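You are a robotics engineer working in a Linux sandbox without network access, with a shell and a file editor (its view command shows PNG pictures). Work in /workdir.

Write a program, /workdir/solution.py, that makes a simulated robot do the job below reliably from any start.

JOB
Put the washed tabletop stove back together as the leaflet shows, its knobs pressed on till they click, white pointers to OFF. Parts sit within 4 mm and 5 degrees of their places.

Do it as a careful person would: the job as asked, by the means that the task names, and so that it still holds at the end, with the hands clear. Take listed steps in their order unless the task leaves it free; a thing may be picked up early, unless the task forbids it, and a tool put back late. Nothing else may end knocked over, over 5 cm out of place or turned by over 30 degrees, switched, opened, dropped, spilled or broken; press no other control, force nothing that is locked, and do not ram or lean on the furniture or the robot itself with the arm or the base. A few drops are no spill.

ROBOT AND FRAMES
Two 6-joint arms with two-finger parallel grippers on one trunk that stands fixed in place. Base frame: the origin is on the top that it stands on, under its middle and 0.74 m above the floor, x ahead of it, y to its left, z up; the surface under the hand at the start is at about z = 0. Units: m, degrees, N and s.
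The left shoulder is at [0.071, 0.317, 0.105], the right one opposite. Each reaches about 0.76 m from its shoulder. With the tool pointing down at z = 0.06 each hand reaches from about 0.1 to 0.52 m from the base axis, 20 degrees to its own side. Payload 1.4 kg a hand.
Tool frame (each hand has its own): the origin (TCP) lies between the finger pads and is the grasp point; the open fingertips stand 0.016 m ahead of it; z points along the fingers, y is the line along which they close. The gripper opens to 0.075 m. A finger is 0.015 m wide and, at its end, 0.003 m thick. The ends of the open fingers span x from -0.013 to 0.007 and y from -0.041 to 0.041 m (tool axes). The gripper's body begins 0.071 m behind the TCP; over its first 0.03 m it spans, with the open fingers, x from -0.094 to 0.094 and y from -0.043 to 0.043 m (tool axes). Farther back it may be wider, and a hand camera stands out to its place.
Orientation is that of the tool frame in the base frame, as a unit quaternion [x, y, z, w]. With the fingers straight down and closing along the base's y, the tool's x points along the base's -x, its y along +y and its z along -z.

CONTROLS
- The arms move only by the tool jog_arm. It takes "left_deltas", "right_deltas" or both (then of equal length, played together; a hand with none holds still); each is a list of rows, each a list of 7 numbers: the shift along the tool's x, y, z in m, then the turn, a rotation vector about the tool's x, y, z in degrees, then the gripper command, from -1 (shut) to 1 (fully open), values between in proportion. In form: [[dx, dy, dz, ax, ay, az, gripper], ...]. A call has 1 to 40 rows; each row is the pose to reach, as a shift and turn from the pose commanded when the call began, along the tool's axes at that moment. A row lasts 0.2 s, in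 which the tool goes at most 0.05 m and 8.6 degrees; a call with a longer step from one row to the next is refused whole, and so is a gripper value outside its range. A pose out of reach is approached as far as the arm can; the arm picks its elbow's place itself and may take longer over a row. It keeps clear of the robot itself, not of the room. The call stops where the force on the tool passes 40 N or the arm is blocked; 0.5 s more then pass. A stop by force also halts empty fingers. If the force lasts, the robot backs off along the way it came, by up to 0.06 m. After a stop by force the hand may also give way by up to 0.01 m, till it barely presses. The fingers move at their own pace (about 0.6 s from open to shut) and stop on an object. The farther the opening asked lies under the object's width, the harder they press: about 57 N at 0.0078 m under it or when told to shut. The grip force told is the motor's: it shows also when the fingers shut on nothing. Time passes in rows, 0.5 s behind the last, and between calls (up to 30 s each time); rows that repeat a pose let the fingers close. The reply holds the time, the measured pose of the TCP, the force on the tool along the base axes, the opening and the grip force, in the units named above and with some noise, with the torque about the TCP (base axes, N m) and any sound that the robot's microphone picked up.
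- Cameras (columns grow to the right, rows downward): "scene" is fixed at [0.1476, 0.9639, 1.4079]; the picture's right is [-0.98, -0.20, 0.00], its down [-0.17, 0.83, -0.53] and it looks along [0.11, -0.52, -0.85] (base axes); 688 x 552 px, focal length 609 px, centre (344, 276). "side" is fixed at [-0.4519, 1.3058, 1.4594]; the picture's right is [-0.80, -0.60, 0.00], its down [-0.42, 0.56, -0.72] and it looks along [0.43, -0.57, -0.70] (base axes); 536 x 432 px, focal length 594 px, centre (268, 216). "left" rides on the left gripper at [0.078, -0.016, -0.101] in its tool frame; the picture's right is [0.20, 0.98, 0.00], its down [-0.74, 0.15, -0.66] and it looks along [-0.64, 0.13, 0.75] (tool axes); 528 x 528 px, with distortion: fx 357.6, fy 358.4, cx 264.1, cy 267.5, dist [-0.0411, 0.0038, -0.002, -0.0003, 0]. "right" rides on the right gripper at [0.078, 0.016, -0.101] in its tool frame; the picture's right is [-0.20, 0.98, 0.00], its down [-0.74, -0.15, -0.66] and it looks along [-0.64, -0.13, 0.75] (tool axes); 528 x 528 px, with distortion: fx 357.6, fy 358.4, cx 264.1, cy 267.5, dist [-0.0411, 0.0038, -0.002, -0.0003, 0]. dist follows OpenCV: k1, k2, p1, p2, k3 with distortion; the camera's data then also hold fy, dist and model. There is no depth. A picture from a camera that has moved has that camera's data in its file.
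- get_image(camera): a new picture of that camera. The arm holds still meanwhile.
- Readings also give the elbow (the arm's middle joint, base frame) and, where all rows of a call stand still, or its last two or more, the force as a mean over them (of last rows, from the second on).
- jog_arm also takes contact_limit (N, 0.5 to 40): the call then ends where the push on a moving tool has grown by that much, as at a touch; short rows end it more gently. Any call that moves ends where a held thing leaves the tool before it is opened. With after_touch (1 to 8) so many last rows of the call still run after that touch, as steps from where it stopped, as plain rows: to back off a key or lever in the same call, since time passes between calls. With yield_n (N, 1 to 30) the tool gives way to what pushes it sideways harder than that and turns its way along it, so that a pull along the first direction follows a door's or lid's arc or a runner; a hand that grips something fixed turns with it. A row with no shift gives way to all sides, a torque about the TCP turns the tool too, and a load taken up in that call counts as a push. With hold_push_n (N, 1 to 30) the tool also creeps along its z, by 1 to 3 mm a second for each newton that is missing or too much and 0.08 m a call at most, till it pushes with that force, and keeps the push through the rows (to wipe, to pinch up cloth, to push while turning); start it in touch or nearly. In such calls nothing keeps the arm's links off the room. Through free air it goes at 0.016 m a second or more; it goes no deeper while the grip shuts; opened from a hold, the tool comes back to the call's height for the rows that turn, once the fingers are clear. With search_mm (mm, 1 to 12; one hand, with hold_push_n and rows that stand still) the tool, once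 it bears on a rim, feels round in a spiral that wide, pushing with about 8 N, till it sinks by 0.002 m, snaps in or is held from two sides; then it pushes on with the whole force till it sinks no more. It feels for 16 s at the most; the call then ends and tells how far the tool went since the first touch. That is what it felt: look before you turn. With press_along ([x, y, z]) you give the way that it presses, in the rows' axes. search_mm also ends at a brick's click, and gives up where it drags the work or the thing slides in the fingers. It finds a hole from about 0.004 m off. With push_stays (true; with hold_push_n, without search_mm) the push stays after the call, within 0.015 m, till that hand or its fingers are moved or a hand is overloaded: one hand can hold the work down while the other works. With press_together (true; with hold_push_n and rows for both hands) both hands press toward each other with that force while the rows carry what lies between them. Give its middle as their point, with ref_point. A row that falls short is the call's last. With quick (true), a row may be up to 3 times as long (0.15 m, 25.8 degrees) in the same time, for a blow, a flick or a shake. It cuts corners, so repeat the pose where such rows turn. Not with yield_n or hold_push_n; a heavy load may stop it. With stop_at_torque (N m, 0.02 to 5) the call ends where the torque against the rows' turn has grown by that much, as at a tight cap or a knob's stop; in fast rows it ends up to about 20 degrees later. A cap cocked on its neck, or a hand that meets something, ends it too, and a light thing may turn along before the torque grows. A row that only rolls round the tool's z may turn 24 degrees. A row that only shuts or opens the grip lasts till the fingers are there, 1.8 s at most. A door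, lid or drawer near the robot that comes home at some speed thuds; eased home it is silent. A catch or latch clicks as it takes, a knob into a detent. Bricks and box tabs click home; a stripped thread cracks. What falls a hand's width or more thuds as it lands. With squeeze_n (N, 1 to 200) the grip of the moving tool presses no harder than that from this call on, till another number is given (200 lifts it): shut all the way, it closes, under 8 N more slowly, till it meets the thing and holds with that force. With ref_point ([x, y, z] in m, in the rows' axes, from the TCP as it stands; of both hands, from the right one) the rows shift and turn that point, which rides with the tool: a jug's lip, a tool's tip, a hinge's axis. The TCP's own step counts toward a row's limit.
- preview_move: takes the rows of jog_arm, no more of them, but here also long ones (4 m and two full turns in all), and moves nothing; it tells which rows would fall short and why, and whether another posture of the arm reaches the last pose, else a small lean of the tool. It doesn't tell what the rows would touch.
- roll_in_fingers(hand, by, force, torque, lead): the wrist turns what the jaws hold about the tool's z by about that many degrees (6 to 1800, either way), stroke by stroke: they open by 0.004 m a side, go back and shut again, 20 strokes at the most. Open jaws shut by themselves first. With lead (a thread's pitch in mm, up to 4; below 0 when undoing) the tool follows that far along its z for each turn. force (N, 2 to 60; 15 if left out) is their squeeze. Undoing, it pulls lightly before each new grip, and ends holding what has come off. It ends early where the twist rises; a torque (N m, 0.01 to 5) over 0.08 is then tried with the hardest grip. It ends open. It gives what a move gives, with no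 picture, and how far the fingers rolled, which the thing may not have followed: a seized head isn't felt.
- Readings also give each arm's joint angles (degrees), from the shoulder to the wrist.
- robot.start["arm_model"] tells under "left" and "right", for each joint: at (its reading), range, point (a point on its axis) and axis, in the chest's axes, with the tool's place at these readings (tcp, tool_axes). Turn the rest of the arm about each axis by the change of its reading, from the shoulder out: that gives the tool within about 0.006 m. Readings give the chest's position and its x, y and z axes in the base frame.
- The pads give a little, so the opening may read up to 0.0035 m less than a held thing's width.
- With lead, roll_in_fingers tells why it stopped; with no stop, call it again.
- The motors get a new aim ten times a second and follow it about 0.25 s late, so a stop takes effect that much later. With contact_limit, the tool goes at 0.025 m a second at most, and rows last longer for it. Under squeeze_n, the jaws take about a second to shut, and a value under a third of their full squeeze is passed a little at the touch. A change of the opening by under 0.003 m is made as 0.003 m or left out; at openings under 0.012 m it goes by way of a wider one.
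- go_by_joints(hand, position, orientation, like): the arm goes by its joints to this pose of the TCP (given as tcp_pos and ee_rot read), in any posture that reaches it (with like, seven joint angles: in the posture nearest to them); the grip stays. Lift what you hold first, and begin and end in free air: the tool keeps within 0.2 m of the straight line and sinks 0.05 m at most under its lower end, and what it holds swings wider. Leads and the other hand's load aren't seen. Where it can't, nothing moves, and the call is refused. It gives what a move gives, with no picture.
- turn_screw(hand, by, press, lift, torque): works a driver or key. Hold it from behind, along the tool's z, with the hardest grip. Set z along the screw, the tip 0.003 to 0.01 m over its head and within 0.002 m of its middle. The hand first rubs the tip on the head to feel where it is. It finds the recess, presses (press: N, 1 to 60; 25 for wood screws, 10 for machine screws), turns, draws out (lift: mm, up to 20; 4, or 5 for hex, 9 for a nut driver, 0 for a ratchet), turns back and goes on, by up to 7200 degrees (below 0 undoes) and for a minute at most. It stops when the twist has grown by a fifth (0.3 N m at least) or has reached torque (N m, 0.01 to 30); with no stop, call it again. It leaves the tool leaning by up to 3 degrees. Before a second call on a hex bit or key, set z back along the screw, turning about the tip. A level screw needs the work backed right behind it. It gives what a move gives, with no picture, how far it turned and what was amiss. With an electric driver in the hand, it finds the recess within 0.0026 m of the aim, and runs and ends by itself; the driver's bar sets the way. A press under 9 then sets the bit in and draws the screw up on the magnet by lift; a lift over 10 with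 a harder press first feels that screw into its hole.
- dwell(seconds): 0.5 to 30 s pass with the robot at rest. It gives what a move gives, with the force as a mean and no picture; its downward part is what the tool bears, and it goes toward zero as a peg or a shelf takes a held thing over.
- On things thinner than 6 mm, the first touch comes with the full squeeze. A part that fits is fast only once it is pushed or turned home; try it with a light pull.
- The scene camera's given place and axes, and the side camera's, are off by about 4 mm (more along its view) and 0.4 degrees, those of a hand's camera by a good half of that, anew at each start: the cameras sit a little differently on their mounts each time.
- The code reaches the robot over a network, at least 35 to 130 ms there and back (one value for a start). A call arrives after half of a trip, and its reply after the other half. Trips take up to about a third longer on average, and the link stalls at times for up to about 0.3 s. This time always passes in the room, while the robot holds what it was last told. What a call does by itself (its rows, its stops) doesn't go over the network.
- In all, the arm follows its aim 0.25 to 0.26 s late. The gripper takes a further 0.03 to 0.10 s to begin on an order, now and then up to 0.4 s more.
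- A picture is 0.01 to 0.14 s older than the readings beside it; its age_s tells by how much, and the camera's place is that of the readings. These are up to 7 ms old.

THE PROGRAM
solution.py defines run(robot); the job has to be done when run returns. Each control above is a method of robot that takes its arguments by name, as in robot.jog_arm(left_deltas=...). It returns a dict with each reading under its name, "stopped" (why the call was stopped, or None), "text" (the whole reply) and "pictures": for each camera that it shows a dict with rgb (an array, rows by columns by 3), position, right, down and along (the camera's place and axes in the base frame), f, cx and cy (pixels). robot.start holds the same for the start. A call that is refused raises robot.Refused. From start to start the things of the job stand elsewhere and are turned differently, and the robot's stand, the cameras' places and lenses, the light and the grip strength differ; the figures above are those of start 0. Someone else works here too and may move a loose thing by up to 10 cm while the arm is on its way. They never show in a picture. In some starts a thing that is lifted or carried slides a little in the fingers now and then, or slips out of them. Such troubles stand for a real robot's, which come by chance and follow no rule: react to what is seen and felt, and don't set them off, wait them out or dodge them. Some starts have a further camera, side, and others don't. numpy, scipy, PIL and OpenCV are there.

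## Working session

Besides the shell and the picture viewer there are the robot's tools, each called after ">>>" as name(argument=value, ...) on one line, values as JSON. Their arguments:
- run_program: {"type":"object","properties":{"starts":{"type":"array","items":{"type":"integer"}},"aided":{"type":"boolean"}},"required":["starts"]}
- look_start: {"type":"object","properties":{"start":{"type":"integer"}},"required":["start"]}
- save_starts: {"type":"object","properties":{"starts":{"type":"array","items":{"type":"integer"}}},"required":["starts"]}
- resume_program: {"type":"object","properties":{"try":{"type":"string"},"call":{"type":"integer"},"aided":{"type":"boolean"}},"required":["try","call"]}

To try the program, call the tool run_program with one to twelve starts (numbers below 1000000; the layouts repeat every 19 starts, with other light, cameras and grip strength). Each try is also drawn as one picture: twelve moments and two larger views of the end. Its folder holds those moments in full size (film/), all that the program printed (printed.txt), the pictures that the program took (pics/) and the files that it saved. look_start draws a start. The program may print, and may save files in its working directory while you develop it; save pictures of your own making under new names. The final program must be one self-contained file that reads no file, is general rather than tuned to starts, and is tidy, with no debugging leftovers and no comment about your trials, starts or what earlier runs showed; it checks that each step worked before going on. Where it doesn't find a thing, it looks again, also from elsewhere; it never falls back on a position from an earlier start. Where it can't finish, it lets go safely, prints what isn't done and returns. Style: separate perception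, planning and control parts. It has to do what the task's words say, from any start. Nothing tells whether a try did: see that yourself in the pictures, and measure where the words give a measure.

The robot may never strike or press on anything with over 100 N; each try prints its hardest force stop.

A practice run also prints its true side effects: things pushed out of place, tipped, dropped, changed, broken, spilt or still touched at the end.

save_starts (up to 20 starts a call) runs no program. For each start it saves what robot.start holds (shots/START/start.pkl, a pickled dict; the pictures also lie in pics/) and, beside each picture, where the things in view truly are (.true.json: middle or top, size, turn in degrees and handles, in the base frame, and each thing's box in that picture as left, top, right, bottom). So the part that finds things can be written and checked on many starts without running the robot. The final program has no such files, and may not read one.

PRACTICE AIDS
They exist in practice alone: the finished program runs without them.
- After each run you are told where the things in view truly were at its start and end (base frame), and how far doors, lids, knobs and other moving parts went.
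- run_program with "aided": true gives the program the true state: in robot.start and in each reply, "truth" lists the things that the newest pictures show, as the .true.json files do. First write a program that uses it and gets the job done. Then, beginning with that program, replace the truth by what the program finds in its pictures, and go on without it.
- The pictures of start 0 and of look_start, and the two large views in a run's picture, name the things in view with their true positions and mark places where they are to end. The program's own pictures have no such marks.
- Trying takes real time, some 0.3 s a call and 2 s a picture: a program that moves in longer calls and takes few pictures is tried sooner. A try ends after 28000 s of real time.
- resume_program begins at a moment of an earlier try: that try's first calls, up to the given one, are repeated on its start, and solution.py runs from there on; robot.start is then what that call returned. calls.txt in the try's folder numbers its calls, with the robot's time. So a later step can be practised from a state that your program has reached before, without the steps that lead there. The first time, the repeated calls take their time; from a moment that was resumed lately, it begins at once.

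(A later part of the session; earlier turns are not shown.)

View /workdir/v/a.png

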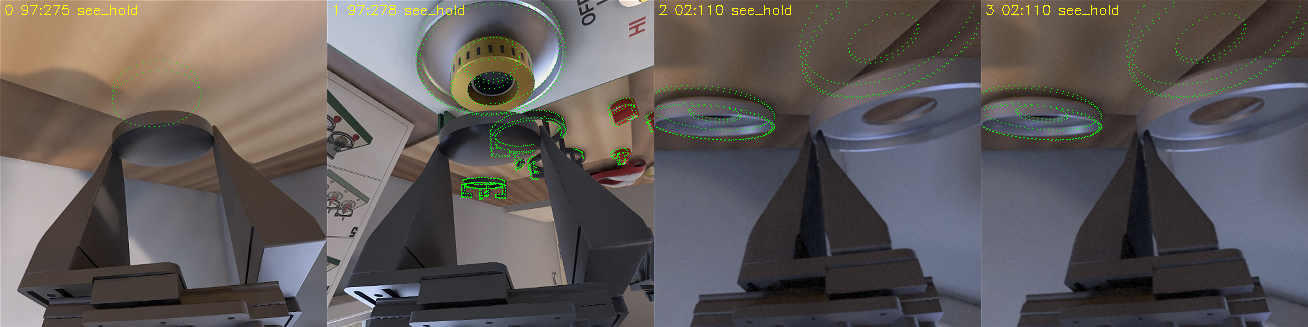

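```bash
cd /workdir; ls; wc src/*; cat final.sh build.sh
```

```text
__pycache__
build.sh
cal1.pkl
cal1.py
cal2.py
cal3.py
cal4.pkl
cal4.py
cal5.pkl
cal5.py
cal_004_start0.pkl
cal_004_start11.pkl
calls.py
det.py
det2.py
dev.py
dims.py
e1.py
ed.py
exp.py
extra_knobs.pkl
final.sh
g1.py
g10.py
g11.pkl
g11.py
g12.py
g2.py
g3.py
g4.py
g5.pkl
g5.py
g6.pkl
g6.py
g7.py
g8.py
g9.py
gs.pkl
gs.py
gs_data.py
gv.py
k14.pkl
k14.py
k14b.py
k14c.py
kin.py
leaflets.pkl
lf.py
lf2.py
lf3.py
lf4.py
lib.py
lint.py
m0.py
m1.py
m2.pkl
m2.py
m3.py
meas.py
mont.py
o.py
o1.txt
o2.pkl
o2.py
o2.txt
o3.py
o4.pkl
o4.py
o5.pkl
o5.py
o6.py
only_guard.py
only_pick.py
pics
plan.py
probe.py
runs
shots
solution.py
src
src_016
src_018
src_020
src_026
src_029
st1.py
start0
t.py
t2.py
tail1.py
tail2.py
tail3.py
tail4.py
tr.py
v
vis.py
   182    927   7253 src/a_base.py
   263   1854  12947 src/b_models.py
   413   2699  21401 src/c_vision.py
   447   3118  22943 src/d_parts.py
   179   1192   9176 src/e_motion.py
   300   2246  15645 src/f_grasps.py
   179    992   8535 src/g_control.py
   357   1986  18361 src/h_task.py
   476   2539  23141 src/i_job.py
  2796  17553 139402 total
#!/bin/bash
cd /workdir; cat src/[a-z]_*.py | grep -v '^ *print("   ' | grep -v '^ *print(" >"' > solution.py; python3 -m py_compile solution.py && wc -l solution.py && python3 lint.py
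#!/bin/bash
# build.sh [tail files]: solution.py from src, with optional dev tails
cd /workdir; cat src/[a-z]_*.py "$@" > solution.py; python3 -m py_compile solution.py && wc -l solution.py
```

```bash
cd /workdir; cat src/h_task.py
```

```text
# ======================================================================
# Task
# ======================================================================
class Workshop:
    """The robot together with what it knows of the table: moving about, and looking."""
    DRIFT = 0.0012      # how far a calibrated camera may be from where it is believed to be

    def __init__(self, robot):
        self.robot = robot
        self.arms = {name: Arm(robot, name) for name in SIDE}
        self.samples = robot.start["pictures"]
        self.mounts = {name: inv(read_pose(robot.start, name)) @ camera_pose(self.samples[name]) for name in SIDE}
        self.calibration = self.uncalibrated(self.samples["scene"])
        self.leaflet = NEAREST_LEAFLET
        self.things = []
        self.parked = set()
        self.unseen = {}
        self.tried = []

    def uncalibrated(self, picture):
        """A calibration that knows only roughly where a fixed camera's picture has the stove."""
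        arms = np.vstack([arm_points(arm.side, arm.q) for arm in self.arms.values()])
        return Calibration(self.mounts, guess_stove(View(picture, Lens(picture), camera_pose(picture)), arms))

    @property
    def stove(self):
        return self.calibration.stove

    @property
    def floor(self):
        """The height that hands keep above, for the sake of parts that haven't been found."""
        return 0.095 if self.lacking([GUARD]) else 0.06

    def model(self, arm):
        return self.calibration.arms[arm.name]

    def tool(self, arm):
        return self.model(arm).tool(arm.q)

    def other(self, arm):
        return self.arms["left" if arm.name == "right" else "right"]

    def lens(self, arm):
        return Lens(self.samples[arm.name], self.model(arm).mount, arm.width)

    def bodies(self, without=None):
        return fixtures(self.stove, self.leaflet) + fittings(self.stove) + self.covers(without)

    def covers(self, without=None):
        return [(thing.kind.shape, thing.frame) for thing in self.things if thing is not without]

    def space(self, arm, without=None, alone=False):
        """The room that an arm has; if it is to be alone, with the other arm taken as parked."""
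        other = self.other(arm)
        q = parking(self.space(other)) if alone and other.name not in self.parked else other.q
        return Space(self.model(arm), self.bodies(without), arm_points(other.side, q), self.floor, self.tried)

    def nearest_arm(self, point):
        return min(self.arms.values(), key=lambda arm: norm(point - arm_base(arm.side)))

    def on_stove(self, point):
        return (abs(apply(inv(self.stove), point))[:2] < [PLATE_DEPTH / 2 + 0.005, PLATE_WIDTH / 2 + 0.005]).all()

    def beneath(self, frame):
        """Where a part would lie if it fell straight down."""
        return upright(frame, PLATE_HEIGHT if self.on_stove(frame[:3, 3]) else TABLE_LEVEL)

    # ------------------------------------------------------------------ moving
    def park(self, arm):
        if arm.name not in self.parked:
            self.drive(arm, parking(self.space(arm)))
            self.parked.add(arm.name)

    def park_both(self):
        for arm in sorted(self.arms.values(), key=lambda arm: abs(self.tool(arm)[1, 3])):
            self.park(arm)

    def move(self, arm, goal, load=None, without=None):
        """Take an arm through free air to a posture, the other arm out of its way first."""
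        self.park(self.other(arm))
        self.drive(arm, goal, load, without)

    def drive(self, arm, goal, load=None, without=None):
        self.parked.discard(arm.name)
        if not arm.aim_known:
            arm.rezero()
        path = self.space(arm, without).route(arm.q, goal, arm.width, load)
        if path is None:
            raise Setback("no way was found for the %s arm" % arm.name)
        arm.travel(path, 1.0 if load is None else 0.6)

    def postures(self, arm, tools):
        path, room = self.model(arm).joints(tools)
        if room.min() < -DEG:
            raise Setback("a move is out of the %s arm's reach" % arm.name)
        return path

    def line(self, arm, tool, heights):
        """Postures with the tool at these heights above a pose."""
        return self.postures(arm, pose(pos=np.outer(heights, UP)) @ tool)

    def lift(self, arm, height):
        """Raise the hand straight up by a height, or as far as the arm can."""
        path, room = self.model(arm).joints(pose(pos=np.outer(np.linspace(0, height, 8)[1:], UP)) @ self.tool(arm))
        gap = own_gap(arm.side, np.vstack([arm.q, path]), arm.width)
        path = path[np.minimum.accumulate((room > -DEG) & (gap[1:] > min(gap[0], 0) - 0.002))]
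        if len(path):
            arm.follow(np.vstack([arm.q, path]))

    # ------------------------------------------------------------------ looking
    def picture(self, arm, doubt=None, fewest=np.inf):
        """A view from the hand's camera.

        With a doubt, its pose is set right by the stove in it; if that shows at least the fewest
        words, the calibration learns from it.
        """
        picture = self.robot.get_image(camera=arm.name)["pictures"][arm.name]
        read_camera = camera_pose(picture)
        view = View(picture, self.lens(arm), self.model(arm).camera(arm.q, read_camera))
        if doubt:
            if arm.width > FULL_OPENING - 0.0005:
                self.calibration.add_fingertips(arm.name, view)
            seen, information, words = sight_stove(view, self.stove, doubt, self.covers())
            stove_in_camera = inv(view.frame) @ seen
            if words >= fewest:
                self.calibration.add(arm.name, arm.q, read_camera, stove_in_camera, information)
            view.frame = self.stove @ inv(stove_in_camera)
        return view

    def calibrate(self, arm, count=8):
        """Look at the stove's lettering from postures as unlike each other as can be.

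        Returns the views that show it, their poses taken from the stove.
        """
        used, views = [], []
        while len(views) < count and len(used) < 2 * count:
            model, words = self.model(arm), apply(self.stove, [place for _, place in LETTERING])
            targets = apply(self.stove, [[STEM_X + 0.02, k * BURNER_PITCH / 2, 0] for k in range(-2, 3)])
            q = np.vstack([viewpoints(model, target, [0.2, 0.25, 0.3]) for target in targets])
            seen = coverage(model, self.lens(arm), q, words, 25, 0.4).sum(1)
            weights = [1, 1, 1, 1, 1, 0.4]
            novelty = np.min([norm((q - old) * weights) for old in used], 0) if used else 0.2 * seen
            posture = first_clear(self.space(arm, alone=True), q,
                                  np.where(seen >= 5, -novelty - 0.03 * seen, np.inf), arm.width)
            if posture is None:
                break
            used.append(posture)
            self.move(arm, posture)
            doubt = 0.02 if len(views) < 2 else 0.008 if len(views) < 5 else 0.005
            view = self.picture(arm, doubt, 5 if len(views) < 2 else 4)
            if len(self.calibration.sightings[arm.name]) > len(views):
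                view.frame = inv(self.stove) @ view.frame
                views.append(view)
        if len(views) < 3:
            raise Setback("the %s hand's camera doesn't find the stove" % arm.name)
        return views

    def calibrate_both(self):
        """Calibrate the arms, and find the leaflet in the same views."""
        for _ in range(2):
            self.park_both()
            views = [view for arm in self.arms.values() for view in self.calibrate(arm)]
            if not misreading(views):
                self.leaflet = find_leaflet(views)
                print("   leaflet", show(self.leaflet))
                return
            print("   misread")
            self.calibration = Calibration(self.mounts, self.stove @ shift(y=misreading(views)))
        raise Setback("the stove's burners can't be told apart")

    def look_at(self, arm, target, distance=0.18, earlier=(), alone=True):
        """A steep view of a point from about a distance, and from elsewhere than the earlier views.

        If the arm isn't to be alone, the other one stays where it is.
        """
        model = self.model(arm)
        aimed, others = viewpoints(model, target, [0.18, 0.21, 0.24, 0.28, 0.33]), overviews(model)
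        q = np.vstack([aimed, others[coverage(model, self.lens(arm), others, target[None], 40, 0.6)[:, 0]]])
        eyes = (model.tool(q) @ model.mount)[:, :3, 3]
        costs = (4 * abs(norm(target - eyes) - distance) + abs(np.arccos(unit(eyes - target)[:, 2]) - 0.45)
                 + 0.2 * abs(q[:, 5]) + (np.arange(len(q)) >= len(aimed))
                 + sum(np.clip(1 - norm(eyes - view.eye) / 0.1, 0, 1) for view in earlier))
        posture = first_clear(self.space(arm, alone=alone), q, costs, FULL_OPENING, 0.015)
        if posture is None:
            raise Setback("the %s arm can't get a look at a place" % arm.name)
        arm.open_wide()
        (self.move if alone else self.drive)(arm, posture)
        return self.picture(arm, self.DRIFT if target[2] > PLATE_HEIGHT and self.on_stove(target) else None, 4)

    def look_twice(self, arm, target, distance, alone=True):
        """Two views of a point, from different sides."""
        first = self.look_at(arm, target, distance, alone=alone)
        return [first, self.look_at(arm, target, distance, [first], alone)]

    def table_points(self, arm):
        """Places beside the stove that the arm can reach."""
        x, y = (grid.ravel() for grid in np.meshgrid(np.arange(-0.27, 0.31, 0.03), np.arange(0.25, 0.68, 0.03)))
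        points = np.c_[x + self.stove[0, 3], y * arm.side + self.stove[1, 3], 0 * x + BOARD_HEIGHT]
        reach = norm((points - arm_base(arm.side))[:, :2])
        return points[(reach > 0.07) & (reach < 0.69)]

    def sweep(self, arm, most):
        """Views over the table on an arm's side, of those places first that have been shown least."""
        points, q = self.table_points(arm), overviews(self.model(arm))
        worth = self.unseen.get(arm.name, np.ones(1))
        worth = self.unseen[arm.name] = np.resize(worth, len(points)) / worth.max()
        shown = coverage(self.model(arm), self.lens(arm), q, points, 35, 0.45)
        for _ in range(most):
            gain = shown @ worth
            posture = first_clear(self.space(arm, alone=True), q, np.where(gain > 0, -gain, np.inf), arm.width)
            if posture is None or (worth > 0.1).mean() < 0.03:
                return
            chosen = norm(q - posture).argmin()
            worth[shown[chosen]] *= 0.15
            shown[chosen] = False
            self.move(arm, posture)
            yield self.picture(arm)

    # ------------------------------------------------------------------ keeping track of the parts
    def lacking(self, kinds):
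        return [kind for kind in kinds if sum(thing.kind is kind for thing in self.things) < len(kind.seats)]

    def has_room(self, thing):
        """Whether a part could really be there, clear of stove, leaflet, walls and robot."""
        least = 0.4 * min(thing.kind.radius, 0.02)
        return all(shape.distance(apply(inv(frame), [thing.middle]))[0] > (0 if shape is CASING else least)
                   for shape, frame in fixtures(self.stove, self.leaflet))

    def is_gone(self, view, thing):
        covers, ray = self.bodies(thing), thing.middle - view.eye
        if norm(ray) > 0.33 or -unit(ray)[2] < 0.6 or share_in_view(view, thing.kind, thing.frame, covers) < 0.85:
            return False
        again = track(view, thing.kind, thing.frame, [0.005] * 3 + [0.05] * 3, covers, 8)
        return again.score < 0.5 or not has_hue(view, thing.kind, again.frame)

    def take_stock(self, view):
        """Bring the list of the parts that lie beside the stove up to date with a view."""
        screens = [(CASING, self.stove)] + [(thing.kind.shape, thing.frame) for thing in self.things
                                            if thing.kind is GUARD or self.on_stove(thing.middle)]
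        found = [thing for thing in find_parts(view, TABLE_LEVEL, screens) if self.has_room(thing)]
        for old in list(self.things):
            lying = old.kind is not GUARD and not self.on_stove(old.middle)
            if lying and not any(overlap(old, new) for new in found) and self.is_gone(view, old):
                self.things.remove(old)
        for new in found:
            rivals = [old for old in self.things if old.seat is None and overlap(old, new)]
            if all(old.doubtful or merit(new) > merit(old) - 0.08 for old in rivals):
                self.things = [old for old in self.things if old not in rivals] + [new]

    def spot(self, view, kind, last=None):
        """Look in a view for an unlisted part of a kind, lying anyhow; last is where it may have fallen."""
        others = [thing for thing in self.things if not thing.doubtful]
        covers = fixtures(self.stove, self.leaflet) + fittings(self.stove) + [(other.kind.shape, other.frame) for other in others]
        starts = [] if last is None else [last]
        for level in (TABLE_LEVEL, PLATE_HEIGHT + 0.008):
            places = np.vstack([seeds(view, kind.family, level, covers[:2]), rim_seeds(view, kind, level)])
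            starts += [shift(*place) for place in places if self.on_stove(place) == (level > PLATE_HEIGHT)
                       and (last is None or norm(place - last[:3, 3]) < 0.14)]
        fits = [fit_fallen(view, kind, start, covers) for start in starts]
        fits = [thing for thing in fits if well_seen(view, thing, covers) and self.has_room(thing)
                and not any(mistakable(view, thing, other) for other in others)]
        if fits:
            self.things.append(max(fits, key=lambda thing: thing.score))

    def survey(self, kinds, views_per_arm, closely=False):
        """Look over the table on both sides until parts of all the kinds are known."""
        for arm in sorted(self.arms.values(), key=lambda arm: arm.name in self.parked):
            views = []
            for view in self.sweep(arm, views_per_arm):
                self.take_stock(view)
                views.append(view)
                for kind in self.lacking(kinds) if closely else ():
                    self.spot(view, kind)
                if not self.lacking(kinds):
                    return
            guard = find_guard(views, BOARD_HEIGHT) if self.lacking([GUARD]) else None
            if guard is not None:
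                self.things.append(Thing(GUARD, guard))
            if not self.lacking(kinds):
                return

    def search(self, kind):
        """Look for a missing part: round the stove, then on it, then round it more closely."""
        self.survey([kind], 6)
        if kind is GUARD:
            return
        for y in BURNERS.values():
            if self.lacking([kind]):
                target = apply(self.stove, [0, y * BURNER_PITCH, 0.01])
                self.spot(self.look_at(self.nearest_arm(target), target, 0.26), kind)
        if self.lacking([kind]):
            self.survey([kind], 6, closely=True)

    def locate(self, thing, arm):
        """Look closely where a part is believed to be, and round there; returns it as found, or None."""
        if thing.kind is GUARD:
            return self.locate_guard(thing)
        thing.doubtful, views, found = True, [], []
        kin = [other for other in self.things if other.kind is thing.kind and other is not thing]
        for distance in (0.16 + 1.1 * thing.kind.radius, 0.3):
            views.append(self.look_at(arm, thing.middle, distance, views))
            for examine in (self.take_stock, functools.partial(self.spot, kind=thing.kind, last=thing.frame)):
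                if not found:
                    examine(views[-1])
                    found = [new for new in self.things if new.kind is thing.kind and new is not thing
                             and not any(norm(new.middle - other.middle) < new.kind.radius for other in kin)]
            if found:
                break
        if thing in self.things:
            self.things.remove(thing)
        return min(found, key=lambda new: norm(new.middle - thing.middle), default=None)

    def see_guard(self, thing, distance=0.21):
        """The guard as two views of either end show it."""
        ends = sorted(apply(thing.frame, [[0, y, 0.05] for y in (-0.195, 0.195)]),
                      key=lambda end: self.nearest_arm(end).name in self.parked)
        views = [view for end in ends for view in self.look_twice(self.nearest_arm(end), end, distance)]
        sight = guard_on_stove if self.on_stove(thing.middle) else standing_guard
        seen = sight(views, thing.frame, self.bodies(thing))
        print("   guard", round(seen.score, 2), show(inv(thing.frame) @ seen.frame))
        return seen

    def locate_guard(self, thing):
        seen = self.see_guard(thing)
        self.things.remove(thing)
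        if seen.score < 0.35:
            return None
        self.things.append(seen)
        return seen

    def rests(self, thing, views):
        """Whether a part rests at its pose. The given views are tried first, and new ones are added to them."""
        kind, bodies, tries = thing.kind, self.bodies(thing), []
        if kind is GUARD:
            return self.guard_rests(thing)
        waiting = [view for view in views if norm(view.eye - thing.middle) < 0.3 and view.shows(thing.middle, 0)]
        for _ in range(len(waiting) + 2):
            if not waiting:
                waiting = [self.look_at(self.nearest_arm(thing.middle), thing.middle, 0.16 + kind.radius, tries)]
                views += waiting
            tries.append(waiting.pop())
            seen = track(tries[-1], kind, thing.frame, [0.003] * 3 + [0.1] * 3, bodies, 8)
            print("   rests", round(seen.score, 2), show(inv(thing.frame) @ seen.frame))
            if rests_at(seen, thing.frame):
                return True
        return False

    def guard_rests(self, thing):
        """Whether the guard stands at its pose; if it doesn't, it is listed where it is seen."""
        for distance in (0.21, 0.27):
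            seen = self.see_guard(thing, distance)
            if rests_at(seen, thing.frame):
                return True
        thing.frame = seen.frame
        return False
```

```bash
cd /workdir; cat src/i_job.py
```

```text
@dataclasses.dataclass
class Load:
    """A part in a hand."""
    thing: Thing
    hold: np.ndarray        # its pose in the tool frame
    width: float
    origin: np.ndarray      # where it was taken from


class Handler:
    """Picks parts up and sets them down with one arm, checking each move by sight and feel."""

    def __init__(self, shop, arm):
        self.shop, self.arm = shop, arm

    def rise(self, kind):
        self.shop.lift(self.arm, hover_height(kind))

    def let_go(self, kind, width):
        self.arm.grip(open_for(width))
        self.rise(kind)

    def hover_over(self, thing, plan):
        """Go over a part and fit the planned grip to a picture from there; returns how far that moved it."""
        shop, arm, kind = self.shop, self.arm, thing.kind
        hover = shop.postures(arm, shift(z=hover_height(kind, plan.snug)) @ plan.tool)
        if own_gap(arm.side, hover[None], FULL_OPENING) > 0.002:
            arm.open_wide()
        else:
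            arm.grip(open_for(plan.width, plan.snug))
        shop.move(arm, hover)
        seen = self.see_under(shop.picture(arm), thing)
        print("   under", round(seen.score, 2), show(inv(thing.frame) @ seen.frame))
        if seen.score < 0.45:
            thing.doubtful = True
            raise Setback("the %s isn't under the hand" % kind.name)
        frame, moved = settled(seen, thing.frame), norm(seen.middle - thing.middle)
        plan.tool, thing.frame = frame @ inv(thing.frame) @ plan.tool, frame
        return moved

    def see_under(self, view, thing):
        seen = track(view, thing.kind, thing.frame, [0.005] * 3 + [0.04] * 3, self.shop.bodies(thing), 12)
        seen.score -= 0.15 * (not has_hue(view, thing.kind, seen.frame))
        return seen

    def pick(self, thing, plan):
        shop, arm, kind = self.shop, self.arm, thing.kind
        tip = apply(inv(thing.frame) @ plan.tool, finger_points(plan.width, 1))[:, 2].min()
        heights, gate = descent(hover_height(kind, plan.snug), kind.height - tip + 0.005, 0)
        arm.grip(open_for(plan.width, plan.snug))
        rows = arm.rehearse(shop.line(arm, plan.tool, heights), gate, 0.0015)
        thing.doubtful = True
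        trouble = arm.run(np.vstack([rows, rows[-1]]))
        short = (inv(plan.tool) @ shop.tool(arm))[:3, 3]
        print("   reach", short * 1e3)
        if trouble or norm(short) > 0.006:
            self.rise(kind)
            raise Setback("the fingers didn't get down to the %s" % kind.name)
        arm.shut(plan.width)
        print("   width", arm.width)
        if not arm.holds(plan.width):
            self.let_go(kind, plan.width)
            raise Setback("the fingers missed the %s" % kind.name)
        hold = centred(inv(shop.tool(arm)) @ thing.frame, plan.hold)
        return Load(thing, hold, plan.width, thing.frame)

    def nudge(self, thing, tool, way):
        """Push a part along the table with the shut fingers."""
        shop, arm, hover = self.shop, self.arm, hover_height(thing.kind)
        arm.grip(0)
        shop.tried.append(tool)
        shop.move(arm, shop.postures(arm, shift(z=hover) @ tool))
        heights, gate = descent(hover, thing.kind.height, 0)
        rows = arm.rehearse(shop.line(arm, tool, heights), gate, 0.003)
        thing.frame, thing.doubtful = shift(*0.7 * way) @ thing.frame, True
        with going_on():
            arm.must(arm.run(rows))
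            arm.creep(shop.postures(arm, pose(pos=np.outer(np.linspace(0, 1, 8), way)) @ tool), 3)
            print("   nudged", (shop.tool(arm) - shift(*way) @ tool)[:3, 3] * 1e3)
        self.rise(thing.kind)

    def feel_hold(self, load):
        if not self.arm.holds(load.width):
            raise Setback("the %s has slipped" % load.thing.kind.name)

    def see_hold(self, load):
        """Take a picture, and measure in it how the part lies in the fingers."""
        self.feel_hold(load)
        view, tool, thing = self.shop.picture(self.arm), self.shop.tool(self.arm), load.thing
        seen = track_held(view, thing.kind, tool, load.hold)
        print("   hold", round(seen.score, 2), show(inv(tool @ load.hold) @ seen.frame))
        if seen.score < 0.4:
            raise Setback("the %s can't be made out in the hand" % thing.kind.name)
        thing.frame, load.hold = seen.frame, inv(tool) @ seen.frame
        return view

    def carry(self, load, targets, costs=0.0):
        """Take the load over that one of the targets which suits the hand best, and return it."""
        shop, arm, kind = self.shop, self.arm, load.thing.kind
        floor = apply(targets[0], outline(kind))[:, 2].min() - 0.003
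        costs = costs + tool_costs(shop.space(arm, load.thing, alone=True), targets @ inv(load.hold),
                                   open_for(load.width), hover_height(kind), floor, caution=0)
        if not np.isfinite(costs.min()):
            raise Setback("the %s can't be set down as it is held" % kind.name)
        target = targets[costs.argmin()]
        hover = shop.postures(arm, shift(z=hover_height(kind)) @ target @ inv(load.hold))
        shop.move(arm, hover, apply(load.hold, outline(kind)), load.thing)
        return target

    def lower(self, load, target, lead):
        """Bring the load straight down until it rests."""
        heights, gate = descent(hover_height(load.thing.kind), lead + 0.005, -0.003)
        rows = self.arm.rehearse(self.shop.line(self.arm, target @ inv(load.hold), heights), gate, 0.0006)
        self.arm.must(self.arm.run(np.vstack([rows, rows[-1]])))

    def height_over(self, load, target):
        print("   down", show(inv(target) @ self.shop.tool(self.arm) @ load.hold))
        return (self.shop.tool(self.arm) @ load.hold - target)[2, 3]

    def put(self, load, place, guided):
        """Bring the load to a seat, over what guides it there, or to a free place; returns its pose at rest."""
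        return self.insert(load, place) if guided else self.set_down(load, place)

    def set_down(self, load, place, look=True):
        target = self.carry(load, *tipped(load.thing.kind, place, load.hold))
        if look:
            self.see_hold(load)
        self.lower(load, target, 0.002)
        self.let_go(load.thing.kind, load.width)
        return upright(target, place[2, 3])

    def insert(self, load, seat):
        """Bring the load home on a seat and let go; returns the seat as the hand's camera has it."""
        kind = load.thing.kind
        for attempt in range(4):
            for _ in range(2):
                target, hold = self.carry(load, alike(kind, seat)), load.hold
                view = self.see_hold(load)
                if norm(to_vector(inv(hold) @ load.hold)[3:]) < 5 * DEG:    # else it has turned in the fingers
                    break
            target = self.sighted(view, kind, target)
            if self.slip_on(load, target, attempt):
                self.let_go(kind, load.width)
                return target
            self.rise(kind)
        raise Setback("the %s doesn't go home" % kind.name)

    def sighted(self, view, kind, seat):
        """A seat's pose as a view has the stove, and what the part goes onto there."""
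        shop = self.shop
        drifted = sight_stove(view, shop.stove, shop.DRIFT, shop.covers())[0] @ inv(shop.stove) @ seat
        seen = sight_seat(view, kind, drifted, shop.bodies()) if kind.guide else None
        print("   seat", (drifted - seat)[:3, 3] * 1e3, None if seen is None else (seen - seat)[:3, 3] * 1e3)
        return drifted if seen is None else seen

    def slip_on(self, load, target, attempt):
        """Lower a round part over its guide, feeling for it if it catches; knobs are pressed till they click."""
        arm, kind = self.arm, load.thing.kind
        arm.clicked = False
        self.lower(load, target, kind.lead)
        down = -self.shop.tool(arm)[2, :3]
        if self.height_over(load, target) > kind.lead / 2:
            arm.feel_round(down, 0.003 + 0.001 * attempt)
        if self.height_over(load, target) > kind.lead / 2:
            return False
        for force in (22, 30) if kind is KNOB else ():
            if not arm.clicked:
                arm.press(down, force)
        return arm.clicked or kind is not KNOB

    def ways_out(self, load, stops):
        """How a load may be put down after a setback: at a stop, back where it was, or where it is."""
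        return ([functools.partial(self.put, load, *stop) for stop in stops[:1]]
                + [functools.partial(self.set_down, load, load.origin, look) for look in (True, False)]
                + [functools.partial(self.touch_down, load)])

    def unload(self, load, stops):
        """Get the hand empty after a setback."""
        arm, thing = self.arm, load.thing
        for way in self.ways_out(load, stops):
            if arm.holds(load.width, 0.02):
                with going_on():
                    self.rise(thing.kind)
                    thing.frame = way()
                    return
        thing.frame = self.shop.beneath(self.shop.tool(arm) @ load.hold)
        self.let_go(thing.kind, load.width)

    def touch_down(self, load):
        """Lower the load where it is until it meets something, and let go."""
        shop, arm = self.shop, self.arm
        frame = shop.tool(arm) @ load.hold
        drop = apply(frame, outline(load.thing.kind))[:, 2].min() - shop.beneath(frame)[2, 3]
        arm.run(shop.line(arm, shop.tool(arm), np.linspace(0, -drop, 12)), contact_limit=10)
        frame = shop.tool(arm) @ load.hold
        self.let_go(load.thing.kind, load.width)
        return frame


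class GuardHandler(Handler):
    """Handles the wind guard. It is too long for the holding hand's camera, so the other hand watches."""

    def see_under(self, view, thing):
        line = [swings(end, 0.012, 0) for end in (GUARD.radius, -GUARD.radius)]
        return sight_guard([view], TRIM, thing.frame, 2 * line, self.shop.bodies(thing))

    def pick(self, thing, plan):
        load = super().pick(thing, plan)
        self.arm.burden = apply(load.hold, UP * GUARD.height / 2)
        return load

    def let_go(self, kind, width):
        self.arm.burden = None
        super().let_go(kind, width)

    def see_hold(self, load):
        self.feel_hold(load)
        load.thing.frame = self.shop.tool(self.arm) @ load.hold

    def ways_out(self, load, stops):
        return [functools.partial(self.touch_down, load)]

    def insert(self, load, seat):
        for attempt in range(8):
            with going_on():
                load.hold = load.hold @ inv(self.carry(load, alike(GUARD, seat))) @ seat
                self.thread(load, seat, 0.21 + 0.03 * (attempt % 3))
                self.let_go(GUARD, load.width)
                return seat
            self.feel_hold(load)
            self.rise(GUARD)
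        raise Setback("the wind guard doesn't go home")

    def thread(self, load, seat, distance):
        """Work the guard into its clips, the end at the other hand first; that hand watches from a distance."""
        arm, marks = self.arm, self.watch(load, seat, distance)
        leads = np.array([arm.command - arm.q] * 2)
        arm.stroke(arm.q, self.postures(load, seat, [np.r_[marks[:3], 44, 46]])[0], leads[0])
        self.brush(load, seat, FIRST_END, leads)
        marks = self.watch(load, seat, distance)
        if abs(marks[0]) > 3.5 or marks[3] > 22:
            raise Setback("the guard's first end missed its clip")
        self.brush(load, seat, SECOND_END, leads)
        marks = self.watch(load, seat, distance)
        if abs(marks[:2]).max() > 5 or marks[3:].max() > 14:
            raise Setback("the guard's second end missed its clip")

    def brush(self, load, seat, plan, leads):
        """Zigzag one end down onto its clip, and brush to and fro with a light push until it drops into the slot.

        The leads, one for each side, are corrected by what each stroke misses.
        """
        arm, centre, k, before = self.arm, np.array(plan.start, float), 3 + plan.end, self.arm.q
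        for side in [0, 1] * 16:
            aim = centre + np.multiply(plan.swing, 1 - 2 * side)
            q = self.postures(load, seat, [aim])[0]
            arm.stroke(before, q, leads[side])
            before, marks = q, guard_marks(seat, -arm.side, self.shop.tool(arm) @ load.hold)
            print("   brush", aim, marks, arm.reply[arm.name + "_wrist_torque"])
            if marks[k] < 17:
                break
            reached = np.where(plan.free if marks[k] > 29 else [1, 1, 0, 0, 0], marks, aim)
            leads[side] += 0.6 * (q - self.postures(load, seat, [reached])[0])
            centre[k] = max(centre[k] - 1.5, marks[k] - 5)
        else:
            raise Setback("the guard doesn't drop into its clip")
        for q in self.postures(load, seat, plan.home):
            arm.stroke(before, q, leads.mean(0))

    def postures(self, load, seat, marks):
        """Postures that take the guard through marks; it leans a little if the arm can't reach the clips otherwise."""
        frames = guard_poses(seat, -self.arm.side, np.vstack([MARKS_SPAN, marks]))
        for lean in np.array([0, -1.5, -3, -4.5]) * DEG:
            path, room = self.shop.model(self.arm).joints(frames @ pose(rot_y(lean)) @ inv(load.hold))
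            if room[:2].min() > 0 and np.isfinite(path).all():
                return path[2:]
        raise Setback("the clips are out of the %s arm's reach" % self.arm.name)

    def watch(self, load, seat, distance):
        """Measure with both hands' cameras how the guard is held; returns its marks."""
        shop, arm, thing, first = self.shop, self.arm, load.thing, -self.arm.side
        self.see_hold(load)
        views = shop.look_twice(shop.other(arm), apply(shop.stove, CLIP_VIEW * [1, first, 1]), distance, alone=False)
        views.append(shop.picture(arm, shop.DRIFT))
        seen = guard_in_hand(views, thing.frame, inv(load.hold)[1, 3], first * GUARD.radius, shop.bodies(thing))
        print("   both", round(seen.score, 2), show(inv(thing.frame) @ seen.frame), guard_marks(seat, first, seen.frame))
        if seen.score < 0.42:
            raise Setback("the wind guard can't be made out in the hand")
        thing.frame, load.hold = seen.frame, inv(shop.tool(arm)) @ seen.frame
        return guard_marks(seat, first, seen.frame)


class Assembly:
    """Puts the parts on the stove, step by step as the leaflet shows."""
    ROUNDS = 5      # times that the work is taken up, with a look over the stove after each
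    PATIENCE = 5    # transfers that may be begun for one seat in a round
    AWKWARD = 14    # a part whose transfer costs more is first pushed to a better place

    def __init__(self, robot):
        self.shop = Workshop(robot)
        self.spots, self.holders = [], []

    def prepare(self):
        """Find the stove and calibrate the arms on it, then look for the leaflet and the parts."""
        shop = self.shop
        for camera in 2 * [name for name in shop.samples if name not in SIDE]:
            with going_on():
                shop.calibrate_both()
                break
            with going_on():
                shop.park_both()
            shop.calibration = shop.uncalibrated(shop.robot.get_image(camera=camera)["pictures"][camera])
        else:
            raise Setback("the stove wasn't found")
        with going_on():
            shop.survey(KINDS, 8)
        self.spots = board_spots(shop.things)
        self.holders = [dataclasses.replace(thing) for thing in self.loose(GUARD)]

    def build(self, steps=STEPS):
        for _ in range(self.ROUNDS):
            with going_on():
                for kinds in steps:
                    for kind, seat in self.far_to_near(kinds):
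                        self.fill(kind, seat)
            with going_on():
                self.inspect()
            if not self.open_seats(sum(steps, [])):
                return

    def inspect(self):
        """Look over the parts that aren't hidden; one that isn't on its seat counts as loose again."""
        print("   inspect")
        seated, views = [thing for thing in self.shop.things if thing.seat is not None], []
        for thing in sorted(seated, key=lambda thing: thing.middle[1]):
            hidden = thing.kind in [BOWL] + RINGS and any(
                0.004 < (other.frame - thing.frame)[2, 3] and norm(other.middle - thing.middle) < 0.04 for other in seated)
            if not hidden and not self.shop.rests(thing, views):
                thing.seat, thing.doubtful = None, True

    def finish(self):
        """Take the hands clear, and tell what is left undone."""
        for _ in range(2):
            with going_on():
                self.shop.park_both()
        missing = [kind.name for kind, _ in self.open_seats(KINDS)]
        print("Not put on: %s." % ", ".join(missing) if missing else "The stove is back together.")

    def open_seats(self, kinds):
        taken = [(thing.kind, thing.seat) for thing in self.shop.things]
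        return [(kind, k) for kind in kinds for k in range(len(kind.seats)) if (kind, k) not in taken]

    def loose(self, kind):
        return [thing for thing in self.shop.things if thing.kind is kind and thing.seat is None]

    def far_to_near(self, kinds):
        """The open seats, farthest from where the parts lie first, so that the nearer ones can serve as stops."""
        supply = np.mean([thing.middle for kind in kinds for thing in self.loose(kind)] or [np.zeros(3)], 0)
        return sorted(self.open_seats(kinds), key=lambda seat: -norm(
            (self.shop.stove @ seat[0].seats[seat[1]])[:3, 3] - supply))

    def stops(self, thing, seat):
        """Where a part may be set down on its way, and whether it goes over a guide there."""
        shop, kind = self.shop, thing.kind
        if kind is GUARD:
            return []
        if kind.is_wide:
            places = [shop.stove @ kind.seats[k] for _, k in self.open_seats([kind]) if k != seat]
        else:
            places = [shop.stove @ pose(rot_z(yaw * DEG), (-0.066, y * BURNER_PITCH, 0))
                      for y in (-0.5, 0.5) for yaw in range(0, 360, 45 if kind is KNOB else 360)]
        others = [other for other in shop.things if other.seat is None and other is not thing]
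        stops = [(place, kind.is_wide) for place in places
                 if not any(overlap(other, Thing(kind, place)) for other in others)]
        spots = free_spots(self.spots, kind, others + self.holders + [thing])
        return stops + [(place, False) for place in spots]

    def plan(self, thing, seat, arms=tuple(SIDE)):
        spaces = {name: self.shop.space(arm, thing, alone=True) for name, arm in self.shop.arms.items()}
        return plan_transfer(spaces, thing, self.shop.stove @ thing.kind.seats[seat], self.stops(thing, seat), arms)

    def fill(self, kind, seat):
        """Get a part onto a seat, looking again and starting over after each setback."""
        for _ in range(self.PATIENCE):
            things = self.candidates(kind)
            with going_on():
                self.transfer(*self.choose(things, seat), seat)
            if (kind, seat) not in self.open_seats([kind]):
                return
        raise Setback("no %s could be put on" % kind.name)

    def candidates(self, kind):
        """The parts of a kind that may be moved next, looked for if need be; what lies on the stove goes first."""
        shop = self.shop
        for thing in self.loose(kind):
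            if thing.doubtful and thing in shop.things:
                with going_on():
                    shop.locate(thing, shop.nearest_arm(thing.middle))
        if shop.lacking([kind]):
            with going_on():
                shop.search(kind)
        if not self.loose(kind):
            raise Setback("no %s can be found" % kind.name)
        return [thing for thing in self.loose(kind) if shop.on_stove(thing.middle)] or self.loose(kind)

    def choose(self, things, seat):
        """The part that is easiest to move, and the hand for it; what lies on other parts goes first."""
        shop = self.shop
        options = [(plan.cost - 200 * thing.middle[2], shop.arms[plan.arm], thing) if plan
                   else (np.inf, shop.nearest_arm(thing.middle), thing)
                   for thing in things for plan in [self.plan(thing, seat)]]
        _, arm, thing = min(options, key=lambda option: option[0])
        return thing, (GuardHandler if thing.kind is GUARD else Handler)(shop, arm)

    def line_up(self, hand, thing, seat):
        """Hover over a part until a picture from there confirms the grip that is planned.

        A part that lies awkwardly is pushed to a better place instead; then there is no plan yet.
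        """
        shop = self.shop
        for _ in range(4):
            plan = self.plan(thing, seat, [hand.arm.name])
            cost = plan.cost if plan else np.inf
            may_topple = thing.kind is GUARD or (thing.kind is KNOB and tilt_of(thing.frame) > 10 * DEG)
            if cost > self.AWKWARD and not may_topple and not shop.on_stove(thing.middle):
                push = plan_nudge(shop.space(hand.arm, thing, alone=True), thing, cost + 3)
                print("   nudge", cost, push and push[1] * 1e3)
                if push:
                    hand.nudge(thing, *push)
                    return None
            if plan is None:
                thing.doubtful = True
                raise Setback("the %s can't be gripped" % thing.kind.name)
            shop.tried.append(plan.tool)
            if hand.hover_over(thing, plan) < 0.008:
                return plan
        raise Setback("the %s doesn't hold still in the pictures" % thing.kind.name)

    def transfer(self, thing, hand, seat):
        """Move a part one leg of its way to a seat."""
        shop, kind = self.shop, thing.kind
        if not shop.on_stove(thing.middle):
            thing = shop.locate(thing, hand.arm)
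        if thing is None:
            raise Setback("the %s isn't where it was" % kind.name)
        plan = self.line_up(hand, thing, seat)
        if plan is None:
            return
        print(" >", kind.name, seat, plan.arm, "final" if plan.final else "stop", "cost %.1f" % plan.cost, "lean %.0f" % (np.arccos(min(1, -plan.tool[2, 2])) / DEG), "snug" * plan.snug)
        load = hand.pick(thing, plan)
        shop.tried.pop()
        try:
            hand.rise(kind)
            hand.see_hold(load)
            thing.frame = hand.put(load, plan.target, plan.guided)
        except Setback as setback:
            print("Setback:", setback)
            shop.tried.append(shop.tool(hand.arm))
            hand.unload(load, self.stops(thing, seat))
            return
        hand.arm.open_wide()
        if not shop.rests(thing, [] if kind is GUARD else [shop.picture(hand.arm)]):
            raise Setback("the %s doesn't rest as it should" % kind.name)
        thing.doubtful = False
        if plan.final:
            thing.frame, thing.seat = shop.stove @ kind.seats[seat], seat


def run(robot):
    job = Assembly(robot)
    with going_on():
        job.prepare()
        job.build()
    job.finish()
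```

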